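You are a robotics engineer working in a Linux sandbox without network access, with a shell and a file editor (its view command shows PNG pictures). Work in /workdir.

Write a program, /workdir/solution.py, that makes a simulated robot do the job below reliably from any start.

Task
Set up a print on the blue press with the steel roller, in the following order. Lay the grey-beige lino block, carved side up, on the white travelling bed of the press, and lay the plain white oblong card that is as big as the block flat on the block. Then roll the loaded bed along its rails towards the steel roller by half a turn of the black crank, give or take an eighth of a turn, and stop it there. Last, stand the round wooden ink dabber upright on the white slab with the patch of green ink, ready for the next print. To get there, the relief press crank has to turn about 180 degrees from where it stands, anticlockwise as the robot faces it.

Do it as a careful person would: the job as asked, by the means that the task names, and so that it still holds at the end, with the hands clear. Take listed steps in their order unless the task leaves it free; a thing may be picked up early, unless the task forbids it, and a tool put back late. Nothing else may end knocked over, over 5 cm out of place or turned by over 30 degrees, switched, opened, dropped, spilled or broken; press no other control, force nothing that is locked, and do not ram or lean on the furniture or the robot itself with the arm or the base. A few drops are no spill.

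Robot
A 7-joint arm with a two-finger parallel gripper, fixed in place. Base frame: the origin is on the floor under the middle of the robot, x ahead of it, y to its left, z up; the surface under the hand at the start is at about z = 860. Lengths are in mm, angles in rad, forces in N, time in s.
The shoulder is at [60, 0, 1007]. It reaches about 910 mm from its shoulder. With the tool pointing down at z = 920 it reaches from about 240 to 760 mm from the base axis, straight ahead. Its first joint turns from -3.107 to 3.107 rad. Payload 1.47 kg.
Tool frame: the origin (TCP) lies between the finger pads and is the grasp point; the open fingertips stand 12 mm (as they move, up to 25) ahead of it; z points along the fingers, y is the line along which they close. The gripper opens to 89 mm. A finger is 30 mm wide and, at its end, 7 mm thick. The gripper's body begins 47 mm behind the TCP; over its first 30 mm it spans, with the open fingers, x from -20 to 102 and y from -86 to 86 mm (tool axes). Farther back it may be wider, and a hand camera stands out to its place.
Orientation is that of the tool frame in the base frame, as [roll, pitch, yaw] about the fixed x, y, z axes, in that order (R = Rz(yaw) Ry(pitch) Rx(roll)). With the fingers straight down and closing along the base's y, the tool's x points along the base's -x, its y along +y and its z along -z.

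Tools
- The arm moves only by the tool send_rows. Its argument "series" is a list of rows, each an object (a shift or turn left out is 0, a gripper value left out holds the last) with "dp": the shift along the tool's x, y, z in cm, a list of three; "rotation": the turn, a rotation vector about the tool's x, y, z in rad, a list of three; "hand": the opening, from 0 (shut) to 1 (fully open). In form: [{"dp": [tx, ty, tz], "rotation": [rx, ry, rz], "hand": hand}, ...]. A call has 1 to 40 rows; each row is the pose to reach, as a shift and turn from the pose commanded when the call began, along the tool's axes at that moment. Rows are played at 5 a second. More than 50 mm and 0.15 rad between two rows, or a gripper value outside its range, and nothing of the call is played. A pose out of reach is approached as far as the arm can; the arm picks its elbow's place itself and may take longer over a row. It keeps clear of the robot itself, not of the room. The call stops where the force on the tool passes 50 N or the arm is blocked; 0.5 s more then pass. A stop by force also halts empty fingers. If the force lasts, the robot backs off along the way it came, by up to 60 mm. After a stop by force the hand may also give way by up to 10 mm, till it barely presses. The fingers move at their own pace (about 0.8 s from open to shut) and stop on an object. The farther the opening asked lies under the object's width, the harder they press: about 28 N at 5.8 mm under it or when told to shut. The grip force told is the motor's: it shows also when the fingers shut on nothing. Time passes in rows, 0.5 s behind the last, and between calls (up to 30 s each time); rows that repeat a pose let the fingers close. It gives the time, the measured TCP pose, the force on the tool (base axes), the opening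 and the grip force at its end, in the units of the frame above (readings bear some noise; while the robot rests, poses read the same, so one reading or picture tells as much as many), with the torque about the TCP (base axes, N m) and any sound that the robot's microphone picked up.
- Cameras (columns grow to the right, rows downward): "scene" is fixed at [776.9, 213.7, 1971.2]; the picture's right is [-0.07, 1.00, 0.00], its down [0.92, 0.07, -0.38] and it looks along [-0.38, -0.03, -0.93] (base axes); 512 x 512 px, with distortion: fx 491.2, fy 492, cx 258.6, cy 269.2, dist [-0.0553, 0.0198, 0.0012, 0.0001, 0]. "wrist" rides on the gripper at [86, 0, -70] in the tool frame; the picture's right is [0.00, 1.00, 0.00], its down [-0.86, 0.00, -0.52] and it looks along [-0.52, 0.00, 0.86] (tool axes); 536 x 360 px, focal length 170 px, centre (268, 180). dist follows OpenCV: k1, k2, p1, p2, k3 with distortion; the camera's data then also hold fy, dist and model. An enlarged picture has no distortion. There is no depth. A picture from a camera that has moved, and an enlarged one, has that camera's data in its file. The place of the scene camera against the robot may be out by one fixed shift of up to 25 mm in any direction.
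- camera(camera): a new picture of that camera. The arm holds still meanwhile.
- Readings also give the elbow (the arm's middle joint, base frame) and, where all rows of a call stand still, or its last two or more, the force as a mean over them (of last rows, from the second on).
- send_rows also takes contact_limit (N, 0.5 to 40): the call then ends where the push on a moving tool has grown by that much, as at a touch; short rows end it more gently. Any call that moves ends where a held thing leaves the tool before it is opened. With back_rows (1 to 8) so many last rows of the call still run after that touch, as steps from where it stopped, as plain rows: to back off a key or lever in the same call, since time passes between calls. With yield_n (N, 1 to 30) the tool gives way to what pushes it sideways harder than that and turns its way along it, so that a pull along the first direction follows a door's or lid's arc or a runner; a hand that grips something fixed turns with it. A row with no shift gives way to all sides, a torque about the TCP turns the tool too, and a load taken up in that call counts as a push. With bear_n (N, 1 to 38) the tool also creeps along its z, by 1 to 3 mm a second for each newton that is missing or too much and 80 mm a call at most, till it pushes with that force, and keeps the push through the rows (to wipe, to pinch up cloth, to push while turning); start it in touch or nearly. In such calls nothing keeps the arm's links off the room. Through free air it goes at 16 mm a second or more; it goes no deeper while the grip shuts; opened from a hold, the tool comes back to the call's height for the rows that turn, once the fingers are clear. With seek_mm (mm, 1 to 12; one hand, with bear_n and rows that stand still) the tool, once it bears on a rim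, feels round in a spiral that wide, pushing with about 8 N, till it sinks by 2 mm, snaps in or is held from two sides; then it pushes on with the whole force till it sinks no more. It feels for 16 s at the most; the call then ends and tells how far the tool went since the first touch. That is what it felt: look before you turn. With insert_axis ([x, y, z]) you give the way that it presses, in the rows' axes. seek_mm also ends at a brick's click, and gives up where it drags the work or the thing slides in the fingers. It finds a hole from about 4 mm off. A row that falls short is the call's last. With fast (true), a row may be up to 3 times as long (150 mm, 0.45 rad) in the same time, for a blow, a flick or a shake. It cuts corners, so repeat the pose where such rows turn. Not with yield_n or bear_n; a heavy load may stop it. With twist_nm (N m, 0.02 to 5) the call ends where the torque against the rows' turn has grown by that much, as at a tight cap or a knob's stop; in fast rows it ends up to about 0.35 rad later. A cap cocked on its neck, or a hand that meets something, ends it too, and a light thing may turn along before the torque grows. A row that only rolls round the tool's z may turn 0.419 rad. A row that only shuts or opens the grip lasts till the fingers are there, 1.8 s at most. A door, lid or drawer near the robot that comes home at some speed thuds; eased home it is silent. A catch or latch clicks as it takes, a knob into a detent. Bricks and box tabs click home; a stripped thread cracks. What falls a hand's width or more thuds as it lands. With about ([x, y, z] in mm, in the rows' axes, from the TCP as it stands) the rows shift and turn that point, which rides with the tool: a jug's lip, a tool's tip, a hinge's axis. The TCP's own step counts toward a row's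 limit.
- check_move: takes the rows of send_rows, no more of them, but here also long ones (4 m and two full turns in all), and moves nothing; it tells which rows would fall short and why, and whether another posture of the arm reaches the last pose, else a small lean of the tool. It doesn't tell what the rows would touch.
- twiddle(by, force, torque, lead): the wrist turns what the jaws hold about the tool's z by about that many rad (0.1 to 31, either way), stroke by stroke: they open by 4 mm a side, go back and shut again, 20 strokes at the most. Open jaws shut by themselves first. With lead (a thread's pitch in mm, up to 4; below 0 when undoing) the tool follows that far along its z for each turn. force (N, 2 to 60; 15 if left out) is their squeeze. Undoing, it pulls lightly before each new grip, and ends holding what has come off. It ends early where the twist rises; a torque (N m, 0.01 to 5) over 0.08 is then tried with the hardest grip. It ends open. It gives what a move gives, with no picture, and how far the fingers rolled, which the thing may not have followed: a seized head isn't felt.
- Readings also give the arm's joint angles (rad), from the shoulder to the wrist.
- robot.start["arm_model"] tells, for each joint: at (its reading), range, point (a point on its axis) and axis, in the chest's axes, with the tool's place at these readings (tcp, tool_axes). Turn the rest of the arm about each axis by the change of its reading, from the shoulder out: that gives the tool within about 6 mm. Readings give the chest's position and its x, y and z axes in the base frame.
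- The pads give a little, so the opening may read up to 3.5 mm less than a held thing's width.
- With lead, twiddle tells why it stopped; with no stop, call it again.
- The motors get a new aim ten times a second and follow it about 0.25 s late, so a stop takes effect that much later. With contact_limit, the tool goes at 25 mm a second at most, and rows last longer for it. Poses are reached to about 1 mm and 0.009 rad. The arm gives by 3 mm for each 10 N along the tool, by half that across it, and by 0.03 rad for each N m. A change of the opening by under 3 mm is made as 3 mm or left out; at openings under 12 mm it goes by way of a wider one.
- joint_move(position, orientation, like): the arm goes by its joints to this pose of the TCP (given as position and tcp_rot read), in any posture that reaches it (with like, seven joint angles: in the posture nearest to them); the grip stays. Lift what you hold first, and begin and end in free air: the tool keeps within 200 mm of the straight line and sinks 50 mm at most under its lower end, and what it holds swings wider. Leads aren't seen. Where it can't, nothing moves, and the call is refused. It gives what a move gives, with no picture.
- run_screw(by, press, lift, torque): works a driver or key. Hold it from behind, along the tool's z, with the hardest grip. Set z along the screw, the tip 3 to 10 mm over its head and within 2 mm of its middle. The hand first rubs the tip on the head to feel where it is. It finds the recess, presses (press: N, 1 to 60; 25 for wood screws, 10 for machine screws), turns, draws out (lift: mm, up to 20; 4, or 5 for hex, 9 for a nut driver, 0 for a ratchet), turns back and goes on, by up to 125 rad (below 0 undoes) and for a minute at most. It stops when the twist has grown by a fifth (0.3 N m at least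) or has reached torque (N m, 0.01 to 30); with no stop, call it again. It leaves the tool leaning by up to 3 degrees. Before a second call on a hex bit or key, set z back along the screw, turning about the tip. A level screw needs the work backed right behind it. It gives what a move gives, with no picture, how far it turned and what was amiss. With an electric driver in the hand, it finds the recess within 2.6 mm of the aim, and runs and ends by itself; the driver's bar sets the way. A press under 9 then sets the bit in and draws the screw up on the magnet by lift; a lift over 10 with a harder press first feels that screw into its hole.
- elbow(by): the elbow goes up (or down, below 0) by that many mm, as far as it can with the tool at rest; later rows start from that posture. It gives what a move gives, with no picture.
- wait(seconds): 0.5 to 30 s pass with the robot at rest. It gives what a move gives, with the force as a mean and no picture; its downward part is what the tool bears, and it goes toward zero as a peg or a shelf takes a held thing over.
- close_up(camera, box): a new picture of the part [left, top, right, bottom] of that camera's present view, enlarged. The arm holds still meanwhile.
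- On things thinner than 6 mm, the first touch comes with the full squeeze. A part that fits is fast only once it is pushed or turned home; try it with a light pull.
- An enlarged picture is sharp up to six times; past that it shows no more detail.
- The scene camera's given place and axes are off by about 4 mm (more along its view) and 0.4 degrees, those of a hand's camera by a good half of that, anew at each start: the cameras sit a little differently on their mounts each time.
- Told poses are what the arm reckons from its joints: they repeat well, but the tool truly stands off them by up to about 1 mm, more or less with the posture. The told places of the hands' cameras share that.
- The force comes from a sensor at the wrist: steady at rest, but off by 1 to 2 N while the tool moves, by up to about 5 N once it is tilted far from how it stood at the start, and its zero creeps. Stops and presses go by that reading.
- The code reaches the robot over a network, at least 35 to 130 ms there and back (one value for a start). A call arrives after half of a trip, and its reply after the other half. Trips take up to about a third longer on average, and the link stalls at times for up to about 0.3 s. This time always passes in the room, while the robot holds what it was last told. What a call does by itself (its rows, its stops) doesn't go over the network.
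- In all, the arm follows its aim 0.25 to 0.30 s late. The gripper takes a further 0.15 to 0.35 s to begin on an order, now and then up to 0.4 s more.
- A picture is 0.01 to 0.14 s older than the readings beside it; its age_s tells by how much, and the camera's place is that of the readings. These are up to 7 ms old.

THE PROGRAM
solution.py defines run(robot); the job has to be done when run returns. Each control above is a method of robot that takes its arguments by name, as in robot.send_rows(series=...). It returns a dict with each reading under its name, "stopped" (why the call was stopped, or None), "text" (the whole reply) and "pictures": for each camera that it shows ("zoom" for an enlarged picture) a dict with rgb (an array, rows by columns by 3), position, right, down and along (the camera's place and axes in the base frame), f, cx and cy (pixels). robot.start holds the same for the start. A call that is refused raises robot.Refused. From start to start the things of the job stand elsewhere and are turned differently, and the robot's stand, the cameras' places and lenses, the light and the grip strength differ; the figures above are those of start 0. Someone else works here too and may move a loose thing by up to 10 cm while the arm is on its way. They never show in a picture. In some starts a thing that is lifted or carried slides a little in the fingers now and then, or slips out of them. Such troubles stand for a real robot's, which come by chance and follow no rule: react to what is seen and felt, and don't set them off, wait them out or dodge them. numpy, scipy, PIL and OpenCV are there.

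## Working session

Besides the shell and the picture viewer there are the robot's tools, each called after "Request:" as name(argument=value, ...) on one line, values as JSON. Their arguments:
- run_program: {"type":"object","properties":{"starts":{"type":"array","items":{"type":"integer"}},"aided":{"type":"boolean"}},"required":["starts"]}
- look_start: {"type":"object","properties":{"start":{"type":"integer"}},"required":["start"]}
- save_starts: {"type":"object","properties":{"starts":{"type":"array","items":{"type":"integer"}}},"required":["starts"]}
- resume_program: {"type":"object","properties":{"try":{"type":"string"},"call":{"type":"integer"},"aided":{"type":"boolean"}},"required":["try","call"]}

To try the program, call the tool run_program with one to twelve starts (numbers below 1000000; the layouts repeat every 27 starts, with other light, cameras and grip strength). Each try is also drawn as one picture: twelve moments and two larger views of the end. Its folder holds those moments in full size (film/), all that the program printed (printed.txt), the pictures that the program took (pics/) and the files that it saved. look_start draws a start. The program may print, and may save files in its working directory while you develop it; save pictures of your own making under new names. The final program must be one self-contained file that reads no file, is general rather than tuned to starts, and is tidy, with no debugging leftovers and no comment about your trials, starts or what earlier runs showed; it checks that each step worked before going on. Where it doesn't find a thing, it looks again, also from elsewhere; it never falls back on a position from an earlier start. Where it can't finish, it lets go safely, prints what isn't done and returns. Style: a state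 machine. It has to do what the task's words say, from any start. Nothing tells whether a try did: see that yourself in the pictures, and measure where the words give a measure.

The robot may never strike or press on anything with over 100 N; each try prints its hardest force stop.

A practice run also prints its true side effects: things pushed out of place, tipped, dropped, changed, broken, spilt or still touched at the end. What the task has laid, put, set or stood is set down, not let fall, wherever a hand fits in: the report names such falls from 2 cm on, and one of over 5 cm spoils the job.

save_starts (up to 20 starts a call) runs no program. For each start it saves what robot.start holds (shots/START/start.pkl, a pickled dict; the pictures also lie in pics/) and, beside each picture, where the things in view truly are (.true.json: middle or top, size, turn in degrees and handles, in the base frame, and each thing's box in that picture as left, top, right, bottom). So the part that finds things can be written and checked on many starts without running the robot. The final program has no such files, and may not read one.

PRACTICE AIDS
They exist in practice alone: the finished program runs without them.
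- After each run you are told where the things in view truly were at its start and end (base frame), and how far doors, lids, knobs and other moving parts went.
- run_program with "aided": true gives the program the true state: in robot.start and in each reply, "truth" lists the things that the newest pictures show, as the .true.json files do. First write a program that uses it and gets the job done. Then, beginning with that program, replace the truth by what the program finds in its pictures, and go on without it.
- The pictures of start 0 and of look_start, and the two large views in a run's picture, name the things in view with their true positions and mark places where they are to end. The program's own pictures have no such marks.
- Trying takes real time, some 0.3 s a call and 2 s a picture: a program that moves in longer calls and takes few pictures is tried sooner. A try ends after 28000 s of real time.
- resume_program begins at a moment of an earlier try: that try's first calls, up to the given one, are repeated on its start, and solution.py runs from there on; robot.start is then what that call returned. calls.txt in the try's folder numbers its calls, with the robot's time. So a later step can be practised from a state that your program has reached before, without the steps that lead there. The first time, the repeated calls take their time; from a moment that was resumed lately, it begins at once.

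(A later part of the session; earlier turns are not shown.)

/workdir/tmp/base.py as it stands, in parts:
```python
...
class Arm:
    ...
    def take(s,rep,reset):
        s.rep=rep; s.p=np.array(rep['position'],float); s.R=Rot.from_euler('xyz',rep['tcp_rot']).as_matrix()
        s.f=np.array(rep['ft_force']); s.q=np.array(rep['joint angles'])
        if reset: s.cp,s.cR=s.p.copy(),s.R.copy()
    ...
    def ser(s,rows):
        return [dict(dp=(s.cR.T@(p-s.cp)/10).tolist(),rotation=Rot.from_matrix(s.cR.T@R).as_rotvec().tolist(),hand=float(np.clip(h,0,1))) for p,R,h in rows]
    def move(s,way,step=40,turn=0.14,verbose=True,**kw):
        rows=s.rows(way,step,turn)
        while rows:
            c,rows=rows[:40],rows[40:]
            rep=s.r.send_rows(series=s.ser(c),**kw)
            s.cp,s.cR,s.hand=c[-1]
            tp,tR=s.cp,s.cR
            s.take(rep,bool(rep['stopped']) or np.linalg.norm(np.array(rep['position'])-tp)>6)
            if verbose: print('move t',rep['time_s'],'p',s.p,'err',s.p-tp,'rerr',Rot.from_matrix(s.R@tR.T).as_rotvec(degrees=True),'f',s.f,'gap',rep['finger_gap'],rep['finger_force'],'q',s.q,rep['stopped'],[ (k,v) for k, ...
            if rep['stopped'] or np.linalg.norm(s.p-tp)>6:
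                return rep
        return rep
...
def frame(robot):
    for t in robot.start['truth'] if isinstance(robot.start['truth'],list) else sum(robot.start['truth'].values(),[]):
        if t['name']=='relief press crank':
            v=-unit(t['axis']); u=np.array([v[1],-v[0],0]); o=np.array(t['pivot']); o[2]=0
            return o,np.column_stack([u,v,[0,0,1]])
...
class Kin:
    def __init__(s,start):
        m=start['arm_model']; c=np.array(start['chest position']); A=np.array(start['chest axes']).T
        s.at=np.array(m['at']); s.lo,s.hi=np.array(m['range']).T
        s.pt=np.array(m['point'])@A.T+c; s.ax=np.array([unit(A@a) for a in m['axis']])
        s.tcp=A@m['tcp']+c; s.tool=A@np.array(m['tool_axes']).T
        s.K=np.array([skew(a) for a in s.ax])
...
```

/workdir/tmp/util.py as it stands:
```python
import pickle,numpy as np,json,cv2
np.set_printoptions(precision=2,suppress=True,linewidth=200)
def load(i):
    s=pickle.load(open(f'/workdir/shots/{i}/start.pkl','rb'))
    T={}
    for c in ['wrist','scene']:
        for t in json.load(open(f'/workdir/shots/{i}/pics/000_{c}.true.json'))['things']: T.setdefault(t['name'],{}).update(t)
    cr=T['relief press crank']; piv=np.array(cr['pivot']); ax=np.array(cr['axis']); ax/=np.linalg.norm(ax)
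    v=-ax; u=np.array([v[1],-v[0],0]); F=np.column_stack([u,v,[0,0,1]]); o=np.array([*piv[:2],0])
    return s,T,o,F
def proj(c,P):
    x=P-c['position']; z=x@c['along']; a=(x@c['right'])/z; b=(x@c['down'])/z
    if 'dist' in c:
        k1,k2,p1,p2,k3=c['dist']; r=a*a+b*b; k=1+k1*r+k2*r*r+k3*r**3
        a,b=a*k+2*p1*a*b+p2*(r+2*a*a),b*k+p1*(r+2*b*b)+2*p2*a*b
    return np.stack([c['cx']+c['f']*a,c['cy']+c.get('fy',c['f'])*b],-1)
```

View /workdir/tmp/m0.png

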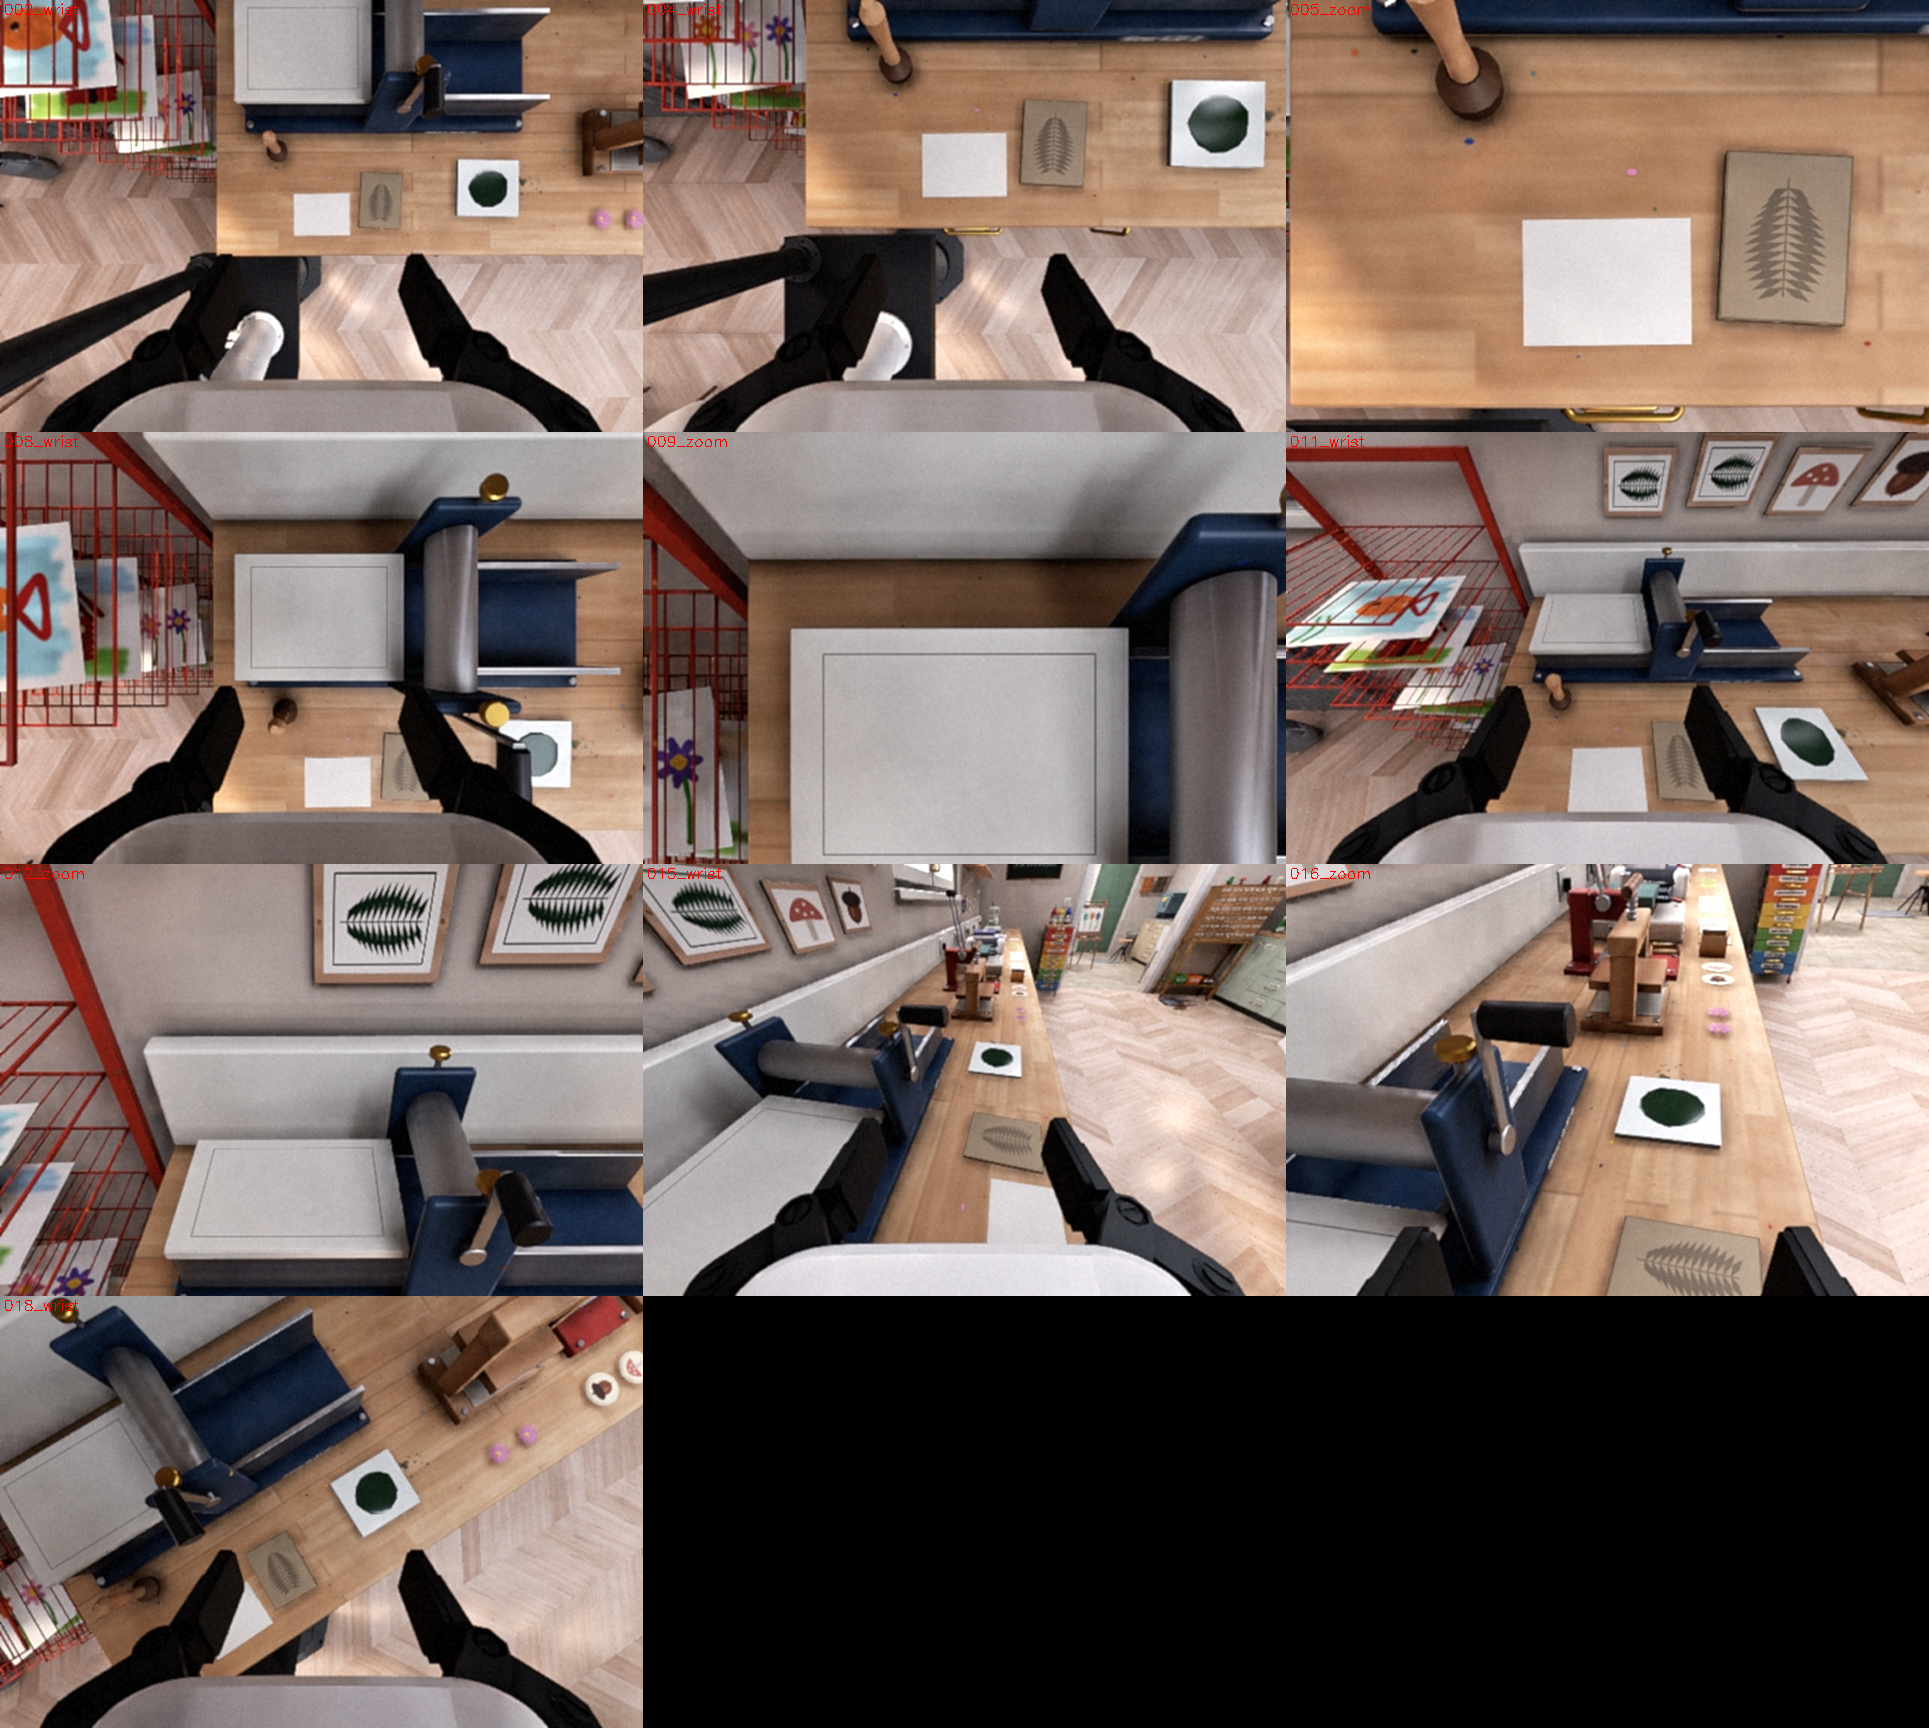

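```bash
mkdir -p /workdir/src && cd /workdir/src && cat > a_head.py <<'EOF'
"""Sets up a print: block on the bed, card on the block, half a turn of the crank, dabber on the ink.

The block and the card are too wide and too thin to be picked off the bench, so each is slid part way
over the bench's front edge, pinched by its faces, and hinged down again where it belongs.

Everything is reckoned in the press's frame (mm, rad): the origin lies on the floor under the middle
of the roller, x runs along the rails to the right, y away from the robot and z up.
"""
from collections import Counter, namedtuple
from itertools import product

import cv2
import numpy as np
from scipy.optimize import least_squares
from scipy.spatial.transform import Rotation

rad = np.radians
UP = np.array([0.0, 0.0, 1.0])
QUARTER = np.pi / 2

# The press and the things of the job.
BENCH_Z = 860.0
BED_Z = 946.0
BED_HALF = np.array([120.0, 90.0])
BED_X = -163.0                # middle of the bed while the crank points up
BED_TRAVEL = 28.0             # mm for each rad of the crank
CRANK_Z, CRANK_RADIUS = 980.0, 85.0
HANDLE_Y, HANDLE_RADIUS = (-175.0, -123.0), 12.0
SHEET_HALF = np.array([60.0, 45.0])
THICKNESS = {"block": 6.0, "card": 0.7}
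SLAB_HALF, SLAB_THICKNESS = np.array([65.0, 60.0]), 8.0
DABBER_RADIUS, DABBER_HEIGHT = 23.0, 95.0

# The hand.
FULL_GAP = 89.0
CAMERA = np.array([86.0, 0.0, -70.0])
WRIST_LENGTH = 247.0
TRAVEL_Z = 1140.0             # the arm changes its posture at this height

Way = namedtuple("Way", "p R gap")      # a pose of the tool and the opening of the fingers


class Trouble(Exception):
    """A step went amiss; the job looks again and goes on."""


class GiveUp(Exception):
    """The job can't be finished."""


# ---------------------------------------------------------------- geometry

def heading(angle):
    """Level unit vector(s) at that angle from the x axis."""
    angle = np.asarray(angle, float)
    return np.stack([np.cos(angle), np.sin(angle), np.zeros_like(angle)], -1)


def yawed(angle):
    """Rotation matrix (or matrices) about the vertical."""
    x = heading(angle)
    return np.stack([x, np.cross(UP, x), np.broadcast_to(UP, x.shape)], -1)


def wrap(angle, period=2 * np.pi):
    return (angle + period / 2) % period - period / 2


def at_height(point, z):
    return np.array([point[0], point[1], z], float)


def upright(yaw, lean=0.0):
    """Fingers down and side by side; the camera faces `yaw` and the fingers lean that way."""
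    return yawed(yaw) @ Rotation.from_euler("y", -lean).as_matrix() @ np.diag([1.0, -1.0, -1.0])


def flatwise(yaw, dip, camera_side):
    """One finger over the other, pointing along `yaw` and `dip` below level; camera left (1) or right (-1)."""
    z = np.array([np.cos(dip), 0.0, -np.sin(dip)])
    x = np.array([0.0, camera_side, 0.0])
    return yawed(yaw) @ np.column_stack([x, np.cross(z, x), z])


def shifted(way, by):
    return way._replace(p=way.p + by)


def overhead(way):
    """The pose at travelling height from which `way` is approached, in front of the shelf."""
    return way._replace(p=np.array([way.p[0], min(way.p[1], -190.0), max(way.p[2], TRAVEL_Z)]))


def subdivide(paths, step, turn):
    """Cuts paths of equally many ways into short steps: positions, orientations and gaps, each [path, step]."""
    p, R, gap = (np.array([[way[k] for way in path] for path in paths], float) for k in range(3))
    out = [(p[:, 0], R[:, 0], gap[:, 0])]
    for i in range(p.shape[1] - 1):
        shift = p[:, i + 1] - p[:, i]
        twist = Rotation.from_matrix(R[:, i].transpose(0, 2, 1) @ R[:, i + 1]).as_rotvec()
        need = max(np.linalg.norm(shift, axis=1).max() / step, np.linalg.norm(twist, axis=1).max() / turn)
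        count = max(1, int(np.ceil(need)))
        for t in np.arange(1, count + 1) / count:
            out.append((p[:, i] + t * shift, R[:, i] @ Rotation.from_rotvec(t * twist).as_matrix(),
                        gap[:, i] + t * (gap[:, i + 1] - gap[:, i])))
    return tuple(np.stack(column, 1) for column in zip(*out))


def placed(points, p, R):
    """Points given in the tool's frame [..., n, 3], with the tool at the poses p, R."""
    return points @ np.swapaxes(R, -1, -2) + p[..., None, :]


def outline(pose, half, z):
    """Corners (the first four) and further rim points of rectangles at pose[..., (x, y, yaw)]."""
    rim = np.array([(1, 1), (-1, 1), (-1, -1), (1, -1), (1, 0), (-1, 0),
                    (0.33, 1), (-0.33, 1), (0.33, -1), (-0.33, -1)]) * half
    pose = np.asarray(pose, float)
    middle = np.concatenate([pose[..., :2], np.full(pose.shape[:-1] + (1,), z)], -1)
    return placed(np.pad(rim, ((0, 0), (0, 1))), middle, yawed(pose[..., 2]))


def handle_point(angle, y):
    """Axis of the crank's handle; the angle runs anticlockwise from the top, as the robot faces it."""
    angle, y = np.broadcast_arrays(angle, y)
    return np.stack([-CRANK_RADIUS * np.sin(angle), y, CRANK_Z + CRANK_RADIUS * np.cos(angle)], -1)


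def shortfall(value, wanted, least=0.0):
    """A cost: 0 from `wanted` up, 1 at `least`, and endless below that."""
    return np.where(value < least, np.inf, (np.maximum(wanted - value, 0) / (wanted - least)) ** 2)


# ---------------------------------------------------------------- shapes of the hand and the room

def knuckle_angle(gap):
    return np.arcsin((gap / 2 - 9) / 55)


def tip_length(gap):
    """How far the fingertips stand ahead of the TCP."""
    return 55 * np.cos(knuckle_angle(gap)) - 29.9


def hand_spheres(gap):
    """Centres [..., n, 3] and radii of spheres that fill the hand, bar the very fingertips."""
    gap = np.asarray(gap, float)
    tip, swing = tip_length(gap), knuckle_angle(gap) + rad(27)
    spheres = [(0, 0, -150, 42), (0, 0, -195, 42), (0, 0, -240, 48),
               (-42, 0, -101, 24), (55, 0, -100, 22), (86, 0, -78, 27)]
    for side in (-1, 1):
        spheres += [(0, side * 27, -72, 27), (0, side * 18, -110, 36),
                    (0, side * (23 + 55 * np.sin(swing)), 55 * np.cos(swing) - 97, 14)]
        spheres += [(x, side * (gap / 2 + 5), tip - back, 9) for x in (-8, 8) for back in (22, 38)]
    centres = np.stack([np.stack(np.broadcast_arrays(x, y, z, gap)[:3], -1) for x, y, z, _ in spheres], -2)
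    return centres, np.array([sphere[3] for sphere in spheres], float)


def fingertips(gap):
    """Points that fill the last centimetres of both fingers."""
    return np.array([(x, side * (gap / 2 + part * (6 if back < 9.5 else 13)), tip_length(gap) - back)
                     for x in np.linspace(-16, 16, 17) for side in (-1, 1)
                     for part in np.linspace(0, 1, 4) for back in np.arange(0, 16, 1.0)])


def pushing_offset(R, gap, ahead, height):
    """From the spot on the ground under the edge that the fingers push along `ahead`, to the TCP.

    The fingers just touch the ground, and the pushed edge reaches up to `height`."""
    points = fingertips(gap) @ R.T
    ground = points[:, 2].min()
    low = points[points[:, 2] <= ground + height]
    front = low[low @ ahead > (low @ ahead).max() - 0.5]
    return -at_height(front.mean(0), ground)


def box(xs, ys, zs):
    """An upright box as (middle, half sizes, yaw)."""
    ends = np.array([xs, ys, zs], float)
    return ends.mean(1), np.abs(ends[:, 1] - ends[:, 0]) / 2, 0.0


def standing(pose, half, z, height):
    return at_height(pose, z + height / 2), np.array([*half, height / 2]), pose[2]


def furniture(edge):
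    """The press without its crank, and what stands round it; `edge` is the y of the bench's front."""
    return [box((-360, 2000), (edge - 30, 190), (0, BENCH_Z - 55)),         # drawers and their handles
            box((-2000, 2000), (158, 600), (0, 1040)),                      # upstand
            box((-2000, 2000), (175, 600), (0, 2500)),                      # wall
            box((-2000, 2000), (20, 600), (1310, 2500)),                    # shelf
            box((-2000, -385), (-170, 600), (0, 1100)),                     # drying rack
            box((-2000, -370), (80, 600), (0, 1500)),
            box((440, 2000), (-215, 600), (0, 1150)),                       # things farther along the bench
            box((450, 2000), (edge, 600), (0, BENCH_Z + 20)),
            box((-292, 297), (-118, 118), (0, BENCH_Z + 13)),               # foot of the press
            box((-285, 290), (-91, 91), (0, BED_Z)),                        # rails and bed
            box((-30, 30), (-100, 100), (0, 1012)),                         # roller
            box((-50, 50), (-114, -92), (0, 1054)),                         # side frames
            box((-50, 50), (92, 114), (0, 1054))]


def clearance(boxes, points):
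    """Distance from each point to the nearest box; below 0 inside one."""
    x, y, z = np.moveaxis(np.asarray(points, np.float32), -1, 0).copy()
    best = np.full(x.shape, 1000, np.float32)
    for middle, half, yaw in boxes:
        (mx, my, mz), (hx, hy, hz) = middle.tolist(), half.tolist()
        a, b = x - mx, y - my
        if yaw:
            cos, sin = float(np.cos(yaw)), float(np.sin(yaw))
            a, b = cos * a + sin * b, cos * b - sin * a
        a, b, c = np.abs(a) - hx, np.abs(b) - hy, np.abs(z - mz) - hz
        outside = np.sqrt(np.maximum(a, 0) ** 2 + np.maximum(b, 0) ** 2 + np.maximum(c, 0) ** 2)
        best = np.minimum(best, outside + np.minimum(np.maximum(np.maximum(a, b), c), 0))
    return best


def hand_clearance(boxes, p, R, gap):
    centres, radii = hand_spheres(gap)
    return (clearance(boxes, placed(centres, p, R)) - radii).min(-1)


def rod_distance(points, a, b):
    """Distance of points [..., n, 3] from the segment a to b."""
    a, span = a[..., None, :], (b - a)[..., None, :]
    t = np.clip(((points - a) * span).sum(-1) / (span * span).sum(-1), 0, 1)
    return np.linalg.norm(points - a - t[..., None] * span, axis=-1)


EOF
cat > b_arm.py <<'EOF'
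# ---------------------------------------------------------------- the arm

class Kinematics:
    """The arm's model, for many postures at once; `origin` and `axes` place the working frame in the base frame."""

    def __init__(self, start, origin, axes):
        model = start["arm_model"]
        chest = axes.T @ np.array(start["chest axes"]).T
        offset = axes.T @ (np.array(start["chest position"]) - origin)
        self.at = np.array(model["at"])
        self.low, self.high = np.array(model["range"]).T
        self.points = np.array(model["point"]) @ chest.T + offset
        self.axes = np.array(model["axis"]) @ chest.T
        self.axes /= np.linalg.norm(self.axes, axis=1, keepdims=True)
        self.tcp = chest @ model["tcp"] + offset
        self.tool = chest @ np.array(model["tool_axes"]).T
        self.shoulder = self.points[0]
        self.forward = np.arctan2(chest[1, 0], chest[0, 0])
        self.pole = axes.T @ (np.array([-108.0, 163.0, 0.0]) - origin)      # it carries the scene camera

    def chain(self, q):
        """For postures q[n, 7]: a point on each joint's axis, the axes, and the tool's pose."""
        R, t = np.tile(np.eye(3), (len(q), 1, 1)), np.zeros((len(q), 3))
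        points, axes = [], []
        for j in range(7):
            points.append(R @ self.points[j] + t)
            axes.append(R @ self.axes[j])
            R = R @ Rotation.from_rotvec(np.outer(q[:, j] - self.at[j], self.axes[j])).as_matrix()
            t = points[j] - R @ self.points[j]
        return np.stack(points, 1), np.stack(axes, 1), R @ self.tcp + t, R @ self.tool

    def solve(self, q, p, R, rounds):
        """Takes the postures to the poses by the least change; gives them and what they miss by (mm)."""
        lever = 300.0
        for remaining in range(rounds, -1, -1):
            points, axes, tcp, tool = self.chain(q)
            miss = np.hstack([(p - tcp) / lever, Rotation.from_matrix(R @ tool.transpose(0, 2, 1)).as_rotvec()])
            if not remaining:
                return q, np.linalg.norm(miss, axis=1) * lever
            Jt = np.concatenate([np.cross(axes, tcp[:, None] - points) / lever, axes], 2)
            dq = (Jt @ np.linalg.solve(Jt.transpose(0, 2, 1) @ Jt + 2e-3 * np.eye(6), miss[..., None]))[..., 0]
            q = np.clip(q + dq / np.maximum(1, 2 * np.abs(dq).max(1, keepdims=True)), self.low, self.high)

    def guesses(self, p, R):
        """Elbow-up postures [pose, guess, 7] from which to solve for the poses."""
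        reach = p - WRIST_LENGTH * R[:, :, 2] - self.shoulder
        bearing = wrap(np.arctan2(reach[:, 1], reach[:, 0]) - self.forward)
        shapes = np.array([(-swivel, 0.1, swivel, 1.2, 0.0, 1.2, roll)
                           for swivel in (-0.6, 0.0, 0.6) for roll in (-1.8, 1.8)])
        return shapes + bearing[:, None, None] * np.eye(7)[0]

    def room_to_move(self, boxes, q):
        """How far the links stay from the boxes, and the wrist and hand from the rest of the robot."""
        points, axes, tcp, tool = self.chain(q)
        upper, elbow, wrist = points[:, 2], points[:, 3], points[:, 4]
        links = np.stack([wrist - back * axes[:, 4] for back in (0, 90, 180, 270)] + [elbow, upper], 1)
        centres, radii = hand_spheres(FULL_GAP / 2)
        hand = np.concatenate([placed(centres, tcp, tool), wrist[:, None]], 1)
        radii = np.append(radii, 50)
        foot, mast = at_height(self.shoulder, 0), at_height(self.pole, 2000)
        return np.min([clearance(boxes, links).min(1) - 60,
                       (rod_distance(hand, foot, self.shoulder) - radii).min(1) - 70,
                       (rod_distance(hand, self.shoulder, upper) - radii).min(1) - 55,
                       (rod_distance(hand, self.pole, mast) - radii).min(1) - 30,
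                       rod_distance(links, self.pole, mast).min(1) - 90], 0)

    def follow(self, boxes, q, p, R):
        """The cost of following the poses p, R [n, step] from the postures q; endless where it fails."""
        worst, margin, room, jerk = np.zeros(len(q)), np.full(len(q), np.inf), np.full(len(q), np.inf), 0.0
        for i in range(p.shape[1]):
            before = q
            q, miss = self.solve(q, p[:, i], R[:, i], 3)
            worst = np.maximum(worst, miss)
            jerk = np.maximum(jerk, np.abs(q - before).max(1))
            margin = np.minimum(margin, np.minimum(q - self.low, self.high - q).min(1))
            room = np.minimum(room, self.room_to_move(boxes, q))
        return (shortfall(-worst, -0.2, -1.5) + 2 * shortfall(margin, 0.5, 0.05) + 3 * shortfall(room, 50)
                + shortfall(-jerk, -0.3, -0.8))

    def swing_is_clear(self, boxes, q_from, q_to):
        """Whether the joints can go straight from one posture to the other."""
        q = np.linspace(q_from, q_to, 30)[1:]
        _, _, tcp, tool = self.chain(q)
        return hand_clearance(boxes, tcp, tool, FULL_GAP).min() > 15 and self.room_to_move(boxes, q).min() > 0


class Arm:
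    """Moves the robot and takes its pictures, in the working frame."""

    def __init__(self, robot):
        self.robot, self.reply, self.gap = robot, robot.start, FULL_GAP
        self.set_frame(np.zeros(3), np.eye(3))

    def set_frame(self, origin, axes):
        self.origin, self.axes = origin, axes
        self.model = Kinematics(self.robot.start, origin, axes)

    @property
    def here(self):
        R = Rotation.from_euler("xyz", self.reply["tcp_rot"]).as_matrix()
        return Way(self.axes.T @ (np.array(self.reply["position"]) - self.origin), self.axes.T @ R, self.gap)

    @property
    def posture(self):
        return np.array(self.reply["joint angles"])

    @property
    def holding(self):
        return self.gap == 0 and self.reply["finger_gap"] > 0.3

    def rows(self, ways):
        p0, R0, _ = self.here
        return [{"dp": (R0.T @ (p - p0) / 10).tolist(),
                 "rotation": Rotation.from_matrix(R0.T @ R).as_rotvec().tolist(),
                 "hand": float(np.clip(gap / FULL_GAP, 0, 1))} for p, R, gap in ways]

    def try_move(self, ways, step=30.0, turn=0.12, **options):
        """Goes through the ways. Gives None on arrival, else why it stopped."""
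        steps = [Way(*way) for way in zip(*(part[0, 1:] for part in subdivide([[self.here, *ways]], step, turn)))]
        while steps:
            batch, steps = steps[:38], steps[38:]
            self.reply = self.robot.send_rows(series=self.rows(batch + batch[-1:] * 2), **options)
            self.gap = batch[-1].gap
            if self.reply["stopped"]:
                if batch[0].gap != batch[-1].gap:
                    self.gap = self.reply["finger_gap"]
                return self.reply["stopped"]
            if np.linalg.norm(self.here.p - batch[-1].p) > 6:
                return "the arm fell short"
        return None

    def move(self, ways, **options):
        stopped = self.try_move(ways, **options)
        if stopped:
            raise Trouble(stopped)

    def grip(self, gap):
        self.reply = self.robot.send_rows(series=[{"hand": gap / FULL_GAP}] * 3)
        self.gap = gap

    def feel_down(self, depth, force):
        """Sinks by at most `depth` until it touches; tells whether it did."""
        stopped = self.try_move([shifted(self.here, -depth * UP)], step=2.0, contact_limit=force)
        if stopped and "changed" not in stopped:
            raise Trouble(stopped)
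        return bool(stopped)

    def swing(self, way, posture):
        """Goes to the pose by the joints; tells whether it got there."""
        try:
            self.reply = self.robot.joint_move(
                position=(self.axes @ way.p + self.origin).tolist(),
                orientation=Rotation.from_matrix(self.axes @ way.R).as_euler("xyz").tolist(), like=posture.tolist())
        except self.robot.Refused:
            return False
        if self.reply["stopped"]:
            raise Trouble(self.reply["stopped"])
        return np.linalg.norm(self.here.p - way.p) < 10

    def swing_round(self, boxes, way, posture):
        """Like swing, but by way of a posture high over the bench where the direct way isn't free."""
        if self.model.swing_is_clear(boxes, self.posture, posture) and self.swing(way, posture):
            return True
        for rise in (0.0, 0.4):
            via = (self.posture + posture) / 2
            via[1:6] = -0.3 - rise / 2, 0.0, 1.2 + rise / 2, 0.0, 1.5 + rise
            if all(self.model.swing_is_clear(boxes, *leg) for leg in ((self.posture, via), (via, posture))):
                _, _, tcp, tool = self.model.chain(via[None])
                if self.swing(Way(tcp[0], tool[0], self.gap), via) and self.swing(way, posture):
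                    return True
        return False

    def rank(self, boxes, paths, costs):
        """The paths that the arm can follow, best first: (index, posture at the path's start)."""
        p, R, gap = subdivide(paths, 20.0, 0.2)
        costs = np.asarray(costs, float) + 2 * shortfall(hand_clearance(boxes, p, R, gap).min(1), 15.0)
        free = [i for i in np.argsort(costs)[:60] if np.isfinite(costs[i])]
        if not free:
            return []
        p, R, _ = subdivide([paths[i] for i in free], 45.0, 0.25)
        guesses = self.model.guesses(p[:, 0], R[:, 0])
        owner = np.repeat(np.arange(len(free)), guesses.shape[1])
        q, miss = self.model.solve(guesses.reshape(-1, 7), p[owner, 0], R[owner, 0], 30)
        q, owner = q[miss < 1], owner[miss < 1]
        if not len(q):
            return []
        index = np.array(free)[owner]
        total = (costs[index] + self.model.follow(boxes, q, p[owner], R[owner])
                 + 0.05 * np.abs(q - self.posture).sum(1) + 0.15 * np.abs(q[:, [2, 4]]).sum(1) + (q[:, 5] < 0))
        return [(index[k], q[k]) for k in np.argsort(total) if np.isfinite(total[k])]

    def approach(self, boxes, paths, costs):
        """Goes to the start of the best path that the arm can follow. Gives its index, or None."""
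        for index, posture in self.rank(boxes, paths, costs)[:6]:
            path = paths[index]
            if not self.swing_round(boxes, path[0], posture):
                continue
            p, R, _ = subdivide([path], 45.0, 0.25)
            if not np.isfinite(self.model.follow(boxes, self.posture[None], p, R)[0]):
                continue
            if len(path) == 1 or "every row is in reach" in self.robot.check_move(series=self.rows(path[1:]))["text"]:
                return index
        return None


EOF
cat > c_slide.py <<'EOF'
# ---------------------------------------------------------------- sliding and pinching the flat things
# A sheet (the block or the card) has the pose (x, y, yaw of its long side). A push is (side, bend, length):
# both fingers bear on one edge and drive the sheet along yaw + side * 90 degrees, on an arc of that curvature.

PUSH_GAP = (62.0, 80.0)                  # on a short and on a long edge
PUSH_BEND = (1 / 160, 1 / 115)           # the tightest arcs on which the sheet stays on both fingers
PUSH_STYLES = [(0.0, 0), (0.0, 1), (rad(18), 0), (rad(18), 1), (rad(33), 0), (rad(33), 1)]
RUN_UP = 12.0                            # the fingers come down this far behind the edge
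INSET = 15.0                             # the sheet's middle stays this far within the bench's edge
PINCH_DIP, LAY_DIP = rad(40), rad(42)
PINCH_DEPTH = 33.0


def slid(pose, side, bend, length):
    """Where a push takes the sheet."""
    turn = bend * length
    chord = length * np.sinc(turn / (2 * np.pi))
    course = pose[..., 2] + side * QUARTER + turn / 2
    return np.stack([pose[..., 0] + chord * np.cos(course), pose[..., 1] + chord * np.sin(course),
                     pose[..., 2] + turn], -1)


def length_to(pose, side, bend, y):
    """How long a push must be to bring the sheet's middle forward to y; NaN where it never does."""
    course = pose[..., 2] + side * QUARTER
    with np.errstate(invalid="ignore"):
        arrival = -np.arccos(np.cos(course) - bend * (y - pose[..., 1]))
        return (wrap(arrival - course) * np.sign(bend)) / np.abs(bend)


def pushing_poses(track, side, style, height):
    """The tool's poses as it pushes a sheet along `track`, with its fingertips at z = 0.

    A style is how far the hand leans over the sheet, and whether the camera faces backward."""
    lean, backward = style
    R = upright(np.pi, lean) if backward else upright(0.0, -lean)
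    offsets = np.array([pushing_offset(R, gap, heading(0.0), height) - half * heading(0.0)
                        for gap, half in zip(PUSH_GAP, SHEET_HALF)])
    frames = yawed(track[..., 2] + side * QUARTER)
    return track * (1, 1, 0) + (frames @ offsets[side % 2][..., None])[..., 0], frames @ R


def push_track(pose, side, bend, length, count):
    """Poses [..., count + 1] along pushes, the first of them a run-up behind the sheet."""
    side, bend, length = (np.asarray(value)[..., None] for value in (side, bend, length))
    along = np.concatenate([np.full(length.shape, -RUN_UP), length * np.linspace(0, 1, count)], -1)
    return slid(pose[..., None, :], side, np.where(along < 0, 0, bend), along)


class Pinch:
    """A hold on a sheet's near long edge, and the poses that hinge it up or down about its far edge."""

    def __init__(self, thickness, camera_side, offset, depth):
        self.thickness, self.camera_side, self.offset, self.depth = thickness, camera_side, offset, depth

    @staticmethod
    def at_edge(pose, edge):
        """For sheets over the bench's edge: the hand's course, its offset to the left, and the depth it gets."""
        skew = wrap(pose[..., 2], np.pi)
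        offset = 25 * np.clip(skew / rad(15), -1, 1)
        overhang = (SHEET_HALF[1] - (pose[..., 1] - edge) / np.cos(skew)
                    + (np.abs(offset) - 16) * np.abs(np.tan(skew)))
        return skew + QUARTER, offset, np.minimum((overhang - 3) / np.cos(PINCH_DIP), PINCH_DEPTH)

    def hinged(self, middle, course, dip, slope, gap):
        """The lower finger bears the near edge of a sheet that rises by `slope` from where it lay at `middle`."""
        ahead, left = heading(course), heading(course + QUARTER)
        edge = (middle + SHEET_HALF[1] * ahead + self.offset * left
                - 2 * SHEET_HALF[1] * (np.cos(slope) * ahead - np.sin(slope) * UP))
        along, across = np.cos(dip) * ahead - np.sin(dip) * UP, np.sin(dip) * ahead + np.cos(dip) * UP
        return Way(edge + (self.depth - tip_length(gap)) * along + gap / 2 * across,
                   flatwise(course, dip, self.camera_side), gap)

    def held(self, middle, course, dip):
        """The shut hand holds the sheet with its far edge where it would be if it lay at `middle`."""
        return self.hinged(middle, course, dip, dip, self.thickness)._replace(gap=0.0)

    def rim(self):
        """Points round the held sheet, in the tool's frame."""
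        tcp, R, _ = self.held(np.zeros(3), QUARTER, 0.0)
        return (outline((0, 0, 0), SHEET_HALF, 0.0) - tcp) @ R

    def pick_up(self, middle, course):
        """The ways down in front of the bench, and those that get under the sheet and hinge it up."""
        wide = (self.thickness + 9 + self.depth * np.sin(PINCH_DIP)) / np.cos(PINCH_DIP)
        narrow, ahead = self.thickness + 14, heading(course)
        under = self.hinged(middle, course, PINCH_DIP, 0.0, wide)
        before = shifted(under, -40 * ahead - 4 * UP)
        top = PINCH_DIP - 7 / (2 * SHEET_HALF[1])
        lift = [self.hinged(middle, course, PINCH_DIP, t * top, np.interp(t, (0.15, 1), (wide, narrow)))
                for t in np.linspace(0, 1, 7)]
        raised = shifted(self.held(middle, course, PINCH_DIP), 2 * ahead + 4 * UP)._replace(gap=narrow)
        return [overhead(before), shifted(before, 110 * UP), before], [shifted(under, -4 * UP), *lift, raised]

    def let_down(self, middle, course):
        """From where the far edge touches: the ways that open, lower the near edge and draw out."""
        gap, back = 36.0, -heading(course)
        first = LAY_DIP - (gap - self.thickness) / (4 * SHEET_HALF[1])
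        last = np.arcsin((2 + 7 * np.cos(LAY_DIP) + self.depth * np.sin(LAY_DIP)) / (2 * SHEET_HALF[1]))
        ways = [self.hinged(middle, course, LAY_DIP, slope, gap) for slope in np.linspace(first, last, 4)]
        return ways + [shifted(ways[-1], 32 * back), shifted(ways[-1], 40 * back + 25 * UP)]


class SlidePlanner:
    """Finds up to three pushes that leave a sheet over the bench's edge where the hand can pinch it."""

    def __init__(self, name, boxes, edge, shoulder, elbow_room):
        self.name, self.boxes, self.edge, self.shoulder, self.elbow_room = name, boxes, edge, shoulder, elbow_room

    def pinch_cost(self, pose, spare=0.0):
        """How awkward the pinch is at these poses; `spare` (0 to 1) leaves room for a push's error."""
        course, offset, depth = Pinch.at_edge(pose, self.edge)
        skew, inset = np.abs(course - QUARTER), pose[..., 1] - self.edge
        wrist = pose - (30 + WRIST_LENGTH * np.cos(PINCH_DIP)) * heading(course) \
            + offset[..., None] * heading(course + QUARTER)
        reach = np.linalg.norm((wrist - self.shoulder)[..., :2], axis=-1) - self.elbow_room
        fit = (depth >= 27 + 4 * spare) & (inset >= 5 + 8 * spare) & (skew <= rad(43 - 7 * spare))
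        return np.where(fit, 0.5 * (skew / rad(40)) ** 2 + 0.7 * shortfall(reach, 70, 20 * spare), np.inf)

    def pinch_room(self, pose):
        """The cost of the hand's nearness to other things in the pinch."""
        course, offset, depth = Pinch.at_edge(pose, self.edge)
        room = -np.inf
        for camera_side in (1, -1):
            way = Pinch(THICKNESS[self.name], camera_side, 0.0, PINCH_DEPTH).held(BENCH_Z * UP, 0.0, PINCH_DIP)
            p = pose * (1, 1, 0) + yawed(course) @ way.p + offset[:, None] * heading(course + QUARTER)
            room = np.maximum(room, hand_clearance(self.boxes, p, yawed(course) @ way.R, 20.0))
        return shortfall(room, 20.0, 3.0)

    def push_cost(self, pose, push):
        """The cost of the pushes [n, 3] from the poses; endless where the sheet or the hand would meet something."""
        side, bend, length = push[:, 0].astype(int), push[:, 1], push[:, 2]
        track = push_track(pose, side, bend, length, 7)
        gaps = np.array(PUSH_GAP)[side % 2][:, None] + 0 * track[..., 0]
        room = clearance(self.boxes, outline(track[:, 1:], SHEET_HALF, BENCH_Z + 0.5)).min(-1)
        cost = shortfall(room[:, 1:].min(1) - np.minimum(room[:, 0] - 7, 0), 15.0, 5.0)
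        inset = np.minimum(track[:, 1:, 1] - self.edge, track[:, 1:, 0] + 340)
        cost += shortfall(inset.min(1) - np.minimum(inset[:, 0] - INSET, 0), INSET - 1.5, INSET - 2)

        p, R = pushing_poses(track, side[:, None], PUSH_STYLES[0], 1.0)
        toes = np.array([(x, y, 0) for x in (-16, 16) for y in (-1, 1)]) + np.zeros(gaps.shape + (1, 1))
        toes[..., 1] *= gaps[..., None] / 2 + 3
        toes = placed(toes, p * (1, 1, 0) + (BENCH_Z + 0.5) * UP, R)
        cost += shortfall(clearance(self.boxes, toes).min((1, 2)), 12.0, 4.0)
        if self.name == "card":      # its fingers scrape along the bench: they must start on it and never climb it
            within = toes[..., 1] - self.edge
            climbs = (within[:, 0].reshape(-1, 2, 2).max(1) < 3) & (within.max(1).reshape(-1, 2, 2).max(1) > -3)
            cost[climbs.any(1) | (within[:, 0].max(1) < 3)] = np.inf

        free, hand = np.isfinite(cost), np.inf
        for style in PUSH_STYLES[:2] + PUSH_STYLES[-2:]:
            p, R = pushing_poses(track[free][:, [0, 2, 4, 7]], side[free, None], style, 1.0)
            room = hand_clearance(self.boxes, p + BENCH_Z * UP, R, 75.0).min(1)
            hand = np.minimum(hand, 0.5 * style[0] + shortfall(room, 20.0, 4.0))
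        cost[free] += hand
        return cost

    def options(self, pose, lengths):
        """All pushes from the poses [n, 3], to the edge or by the given lengths: (from which pose, push, end)."""
        kinds = np.array([(side, PUSH_BEND[side % 2] * part) for side in range(4) for part in (-1, -0.5, 1e-4, 0.5, 1)])
        parent, kind = (grid.ravel() for grid in np.indices((len(pose), len(kinds))))
        side, bend = kinds[kind].T
        reach = length_to(pose[parent], side, bend, self.edge + INSET)
        length = np.concatenate([reach] + [np.full(len(parent), value) for value in lengths])
        parent, side, bend = (np.tile(column, len(lengths) + 1) for column in (parent, side, bend))
        keep = (length > 1) & (length < 260) & (np.abs(bend * length) < rad(100))
        parent, push = parent[keep], np.column_stack([side, bend, length])[keep]
        return parent, push, slid(pose[parent], *push.T)

    def plan(self, start):
        """First pushes of the best plans, best first."""
        pose, spent, first, found = start[None], np.zeros(1), None, []
        for depth in range(3):
            parent, push, end = self.options(pose, np.arange(20, 230, 20) if depth < 2 else ())
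            cost = spent[parent] + 1 + push[:, 2] / 250 + 0.4 * np.abs(push[:, 1] * push[:, 2])
            opening = push if first is None else first[parent]
            total = cost + self.pinch_cost(end, spare=1.0)
            order = np.argsort(total)[:min(2500, np.isfinite(total).sum())]
            if len(order):
                total = total[order] + self.push_cost(pose[parent[order]], push[order]) + self.pinch_room(end[order])
                found += [(total[k], tuple(opening[order[k]])) for k in np.flatnonzero(np.isfinite(total))]
            if depth == 2 or (found and min(found)[0] < depth + 2.6):
                break
            cell = np.round(end / (15, 15, rad(10))).astype(int) % (1000, 1000, 18)
            order = np.argsort(cost)
            order = order[(end[order, 1] > self.edge + 5) & (end[order, 1] < -160)]
            if depth:
                order = order[np.sort(np.unique(cell[order], axis=0, return_index=True)[1])][:5000]
            cost = cost[order] + self.push_cost(pose[parent[order]], push[order])
            free = np.isfinite(cost)
            pose, spent, first = end[order[free]], cost[free], opening[order[free]]
        return [(int(side), bend, length) for side, bend, length in dict.fromkeys(push for _, push in sorted(found))]


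EOF
python - <<'EOF'
src=''.join(open(f'/workdir/src/{f}.py').read() for f in ['a_head','b_arm','c_slide'])
exec(src)
import sys,time; sys.path.insert(0,'/workdir/tmp')
from util import load
for i in range(27):
    s,T,o,F=load(i)
    def pose(n):
        t=T[n]; c=F.T@(np.array(t['centre'])-o); return np.array([c[0],c[1],rad(t['yaw'])-np.arctan2(F[1,0],F[0,0])])
    K=Kinematics(s,o,F)
    base=furniture(-380)+[box((-13,13),(-177,-112),(1052,1078)),box((-14,14),(-126,-112),(966,1070)),standing(pose('ink slab'),SLAB_HALF,860,8),standing(pose('ink dabber'),(21,21),860,25),standing(pose('ink dabber'),(12,12),860,96)]
    out=f'{i:2d} '
    for name,n in (('block','lino block'),('card','printing card')):
        b=base+([standing(pose('printing card'),SHEET_HALF,860,.7)] if name=='block' else [])
        S=SlidePlanner(name,b,-380,K.shoulder,185); p=pose(n); t=time.time(); tt=0
        out+=f'| {name} '
        for k in range(5):
            if np.isfinite(S.pinch_cost(p)): break
            pl=S.plan(p)
            if not pl: out+='NO PLAN'; break
            sd,bd,L=pl[0]; p=slid(p,*pl[0]); out+=f'({sd},{np.degrees(bd*L):.0f}°,{L:.0f})'
        out+=f' -> {p[0]:.0f},{p[1]:.0f},{np.degrees(wrap(p[2],np.pi)):.0f} {time.time()-t:.1f}s'
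    print(out)
EOF
```

```text
 0 | block (3,-57°,229) -> 198,-365,21 0.2s| card (2,0°,160)(3,-18°,73) -> -300,-365,-17 0.2s
 1 | block (1,0°,104) -> 13,-365,0 0.1s| card (3,0°,75) -> -129,-365,1 0.1s
 2 | block (3,-63°,126) -> 160,-365,21 0.1s| card (3,0°,75) -> -129,-365,1 0.1s
 3 | block (1,-44°,178) -> 136,-365,14 0.1s| card (3,0°,75) -> -129,-365,1 0.1s
 4 | block (2,7°,20)(0,54°,152) -> 72,-365,-31 0.5s| card (3,19°,77) -> -116,-365,20 0.1s
 5 | block NO PLAN -> 143,-206,45 0.2s| card (0,0°,200)(3,0°,79) -> 71,-365,1 0.2s
 6 | block (0,-29°,80)(3,-30°,120) -> 100,-363,11 0.2s| card (3,19°,77) -> -116,-365,20 0.1s
 7 | block (3,0°,20) -> 9,-364,-4 0.1s| card (3,19°,77) -> -116,-365,20 0.1s
 8 | block (3,-25°,99) -> 91,-365,4 0.1s| card (3,0°,75) -> -129,-365,1 0.1s
 9 | block (2,-25°,140) -> 21,-363,25 0.1s| card (3,19°,77) -> -116,-365,20 0.1s
10 | block (0,7°,20)(2,58°,163) -> 86,-365,-28 0.5s| card (3,0°,75)(0,0°,140) -> 11,-363,1 0.2s
11 | block (1,-31°,124) -> 37,-365,-6 0.1s| card (2,7°,20)(3,0°,74) -> -139,-365,8 0.2s
12 | block (3,-37°,73) -> 62,-365,-1 0.1s| card (0,0°,20)(3,0°,75) -> -109,-365,1 0.2s
13 | block NO PLAN -> 16,-202,-62 0.2s| card (0,11°,60)(3,22°,89) -> -36,-365,34 0.2s
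14 | block (0,-4°,20)(3,-50°,100)(3,0°,50) -> 88,-365,8 0.5s| card (3,-5°,20)(3,-29°,58) -> -148,-365,-33 0.2s
15 | block (3,0°,129) -> 23,-365,-5 0.1s| card (0,14°,80)(3,0°,90) -> -27,-365,15 0.2s
16 | block (3,0°,120) -> 87,-365,12 0.1s| card (3,19°,77) -> -116,-365,20 0.1s
17 | block (2,-7°,20)(0,-48°,134) -> 4,-365,28 0.2s| card (3,19°,77) -> -116,-365,20 0.1s
18 | block (3,0°,48) -> 7,-365,4 0.1s| card (3,0°,75)(0,0°,160) -> 31,-362,1 0.2s
19 | block (3,0°,128) -> 78,-365,24 0.1s| card (3,0°,75) -> -129,-365,1 0.1s
20 | block (1,-10°,20)(0,-7°,20)(1,-30°,60) -> 102,-366,34 0.6s| card (3,19°,76) -> -116,-365,20 0.1s
21 | block (2,7°,20)(0,56°,157) -> 88,-365,-23 0.4s| card (3,19°,77) -> -116,-365,20 0.1s
22 | block (0,14°,40)(2,57°,160) -> 109,-363,-18 0.4s| card (3,19°,77) -> -116,-365,20 0.1s
23 | block (3,0°,74) -> 39,-365,0 0.1s| card (3,-10°,40)(0,0°,220) -> 85,-365,-9 0.2s
24 | block (1,-39°,156) -> 95,-365,16 0.2s| card (3,19°,77) -> -116,-365,20 0.1s
25 | block NO PLAN -> 32,-206,-15 0.3s| card (3,0°,75)(0,0°,120) -> -9,-363,1 0.2s
26 | block NO PLAN -> 103,-206,-3 0.3s| card (3,-19°,76) -> -141,-365,-18 0.1s
```

```bash
cd /workdir/src && cat > ../tmp/tp.py <<'EOF'
src=''.join(open(f'/workdir/src/{f}.py').read() for f in ['a_head','b_arm','c_slide'])
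exec(src)
import sys,time; sys.path.insert(0,'/workdir/tmp')
from util import load
def world(i):
    s,T,o,F=load(i)
    def pose(n):
        t=T[n]; c=F.T@(np.array(t['centre'])-o); return np.array([c[0],c[1],rad(t['yaw'])-np.arctan2(F[1,0],F[0,0])])
    K=Kinematics(s,o,F)
    base=furniture(-380)+[box((-13,13),(-177,-112),(1052,1078)),box((-14,14),(-126,-112),(966,1070)),standing(pose('ink slab'),SLAB_HALF,860,8),standing(pose('ink dabber'),(21,21),860,25),standing(pose('ink dabber'),(12,12),860,96)]
    return K,base,pose
EOF
python - <<'EOF'
exec(open('/workdir/tmp/tp.py').read())
for i in (5,13,25,26):
    K,base,pose=world(i); b=base+[standing(pose('printing card'),SHEET_HALF,860,.7)]
    S=SlidePlanner('block',b,-380,K.shoulder,185); p=pose('lino block'); print(i,p)
    for side in range(4):
        track=push_track(p[None],np.array([side]),np.array([1e-6]),np.array([40.]),7)
        o=f' side {side} course {np.degrees(wrap(p[2]+side*QUARTER)):.0f} cost {S.push_cost(p[None],np.array([[side,1e-6,40.]]))}'
        for st in PUSH_STYLES:
            P,R=pushing_poses(track,np.array([[side]]),st,1.0); g=PUSH_GAP[side%2]
            tips=placed(fingertips(g),P[0]+861*UP,R[0])
            o+=f' | {hand_clearance(b,P+860*UP,R,g).min():.0f} {clearance(b,tips).min():.0f}'
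        print(o)
EOF
```

```text
5 [ 143.   -206.      0.79]
 side 0 course 45 cost [inf] | 54 56 | 60 56 | 34 56 | 52 56 | 12 56 | 43 56
 side 1 course 135 cost [inf] | 28 25 | 28 25 | 13 29 | 34 29 | -17 34 | -17 34
 side 2 course -135 cost [inf] | -8 -12 | -14 -12 | 6 -5 | 6 -5 | 9 -1 | 9 -1
 side 3 course -45 cost [inf] | -8 -7 | -37 -7 | 7 -3 | -21 -3 | 12 1 | 12 1
13 [  16.26 -201.53   -1.08]
 side 0 course -62 cost [inf] | -44 -12 | -44 -12 | -36 -11 | -36 -11 | -10 -11 | -32 -11
 side 1 course 28 cost [inf] | -8 27 | -8 27 | -19 30 | -19 30 | -2 36 | -2 36
 side 2 course 118 cost [inf] | 5 22 | 18 22 | -45 28 | -45 28 | -39 32 | -39 32
 side 3 course -152 cost [inf] | -18 -2 | -18 -2 | -19 2 | -19 2 | -1 6 | -1 6
25 [  32.   -206.     -0.26]
 side 0 course -15 cost [inf] | -26 19 | -26 19 | -18 21 | -18 21 | 4 25 | 4 25
 side 1 course 75 cost [inf] | 2 30 | 9 30 | -20 35 | -16 35 | -35 38 | -35 38
 side 2 course 165 cost [0.] | 24 29 | 24 29 | -21 30 | -21 30 | -29 35 | -29 35
 side 3 course -105 cost [inf] | -20 -10 | -20 -10 | -12 -5 | -21 -5 | 8 -1 | -20 -1
26 [ 103.   -206.     -0.05]
 side 0 course -3 cost [0.44] | -18 39 | -18 39 | 9 40 | 9 40 | 15 40 | 15 40
 side 1 course 87 cost [inf] | 24 56 | 60 56 | -2 56 | 32 56 | -16 56 | 11 56
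 side 2 course 177 cost [0.] | 37 35 | 37 35 | 15 40 | 15 40 | -23 44 | -23 44
 side 3 course -93 cost [inf] | 1 -3 | -19 -3 | 11 -2 | 7 -2 | 18 5 | 18 5
```

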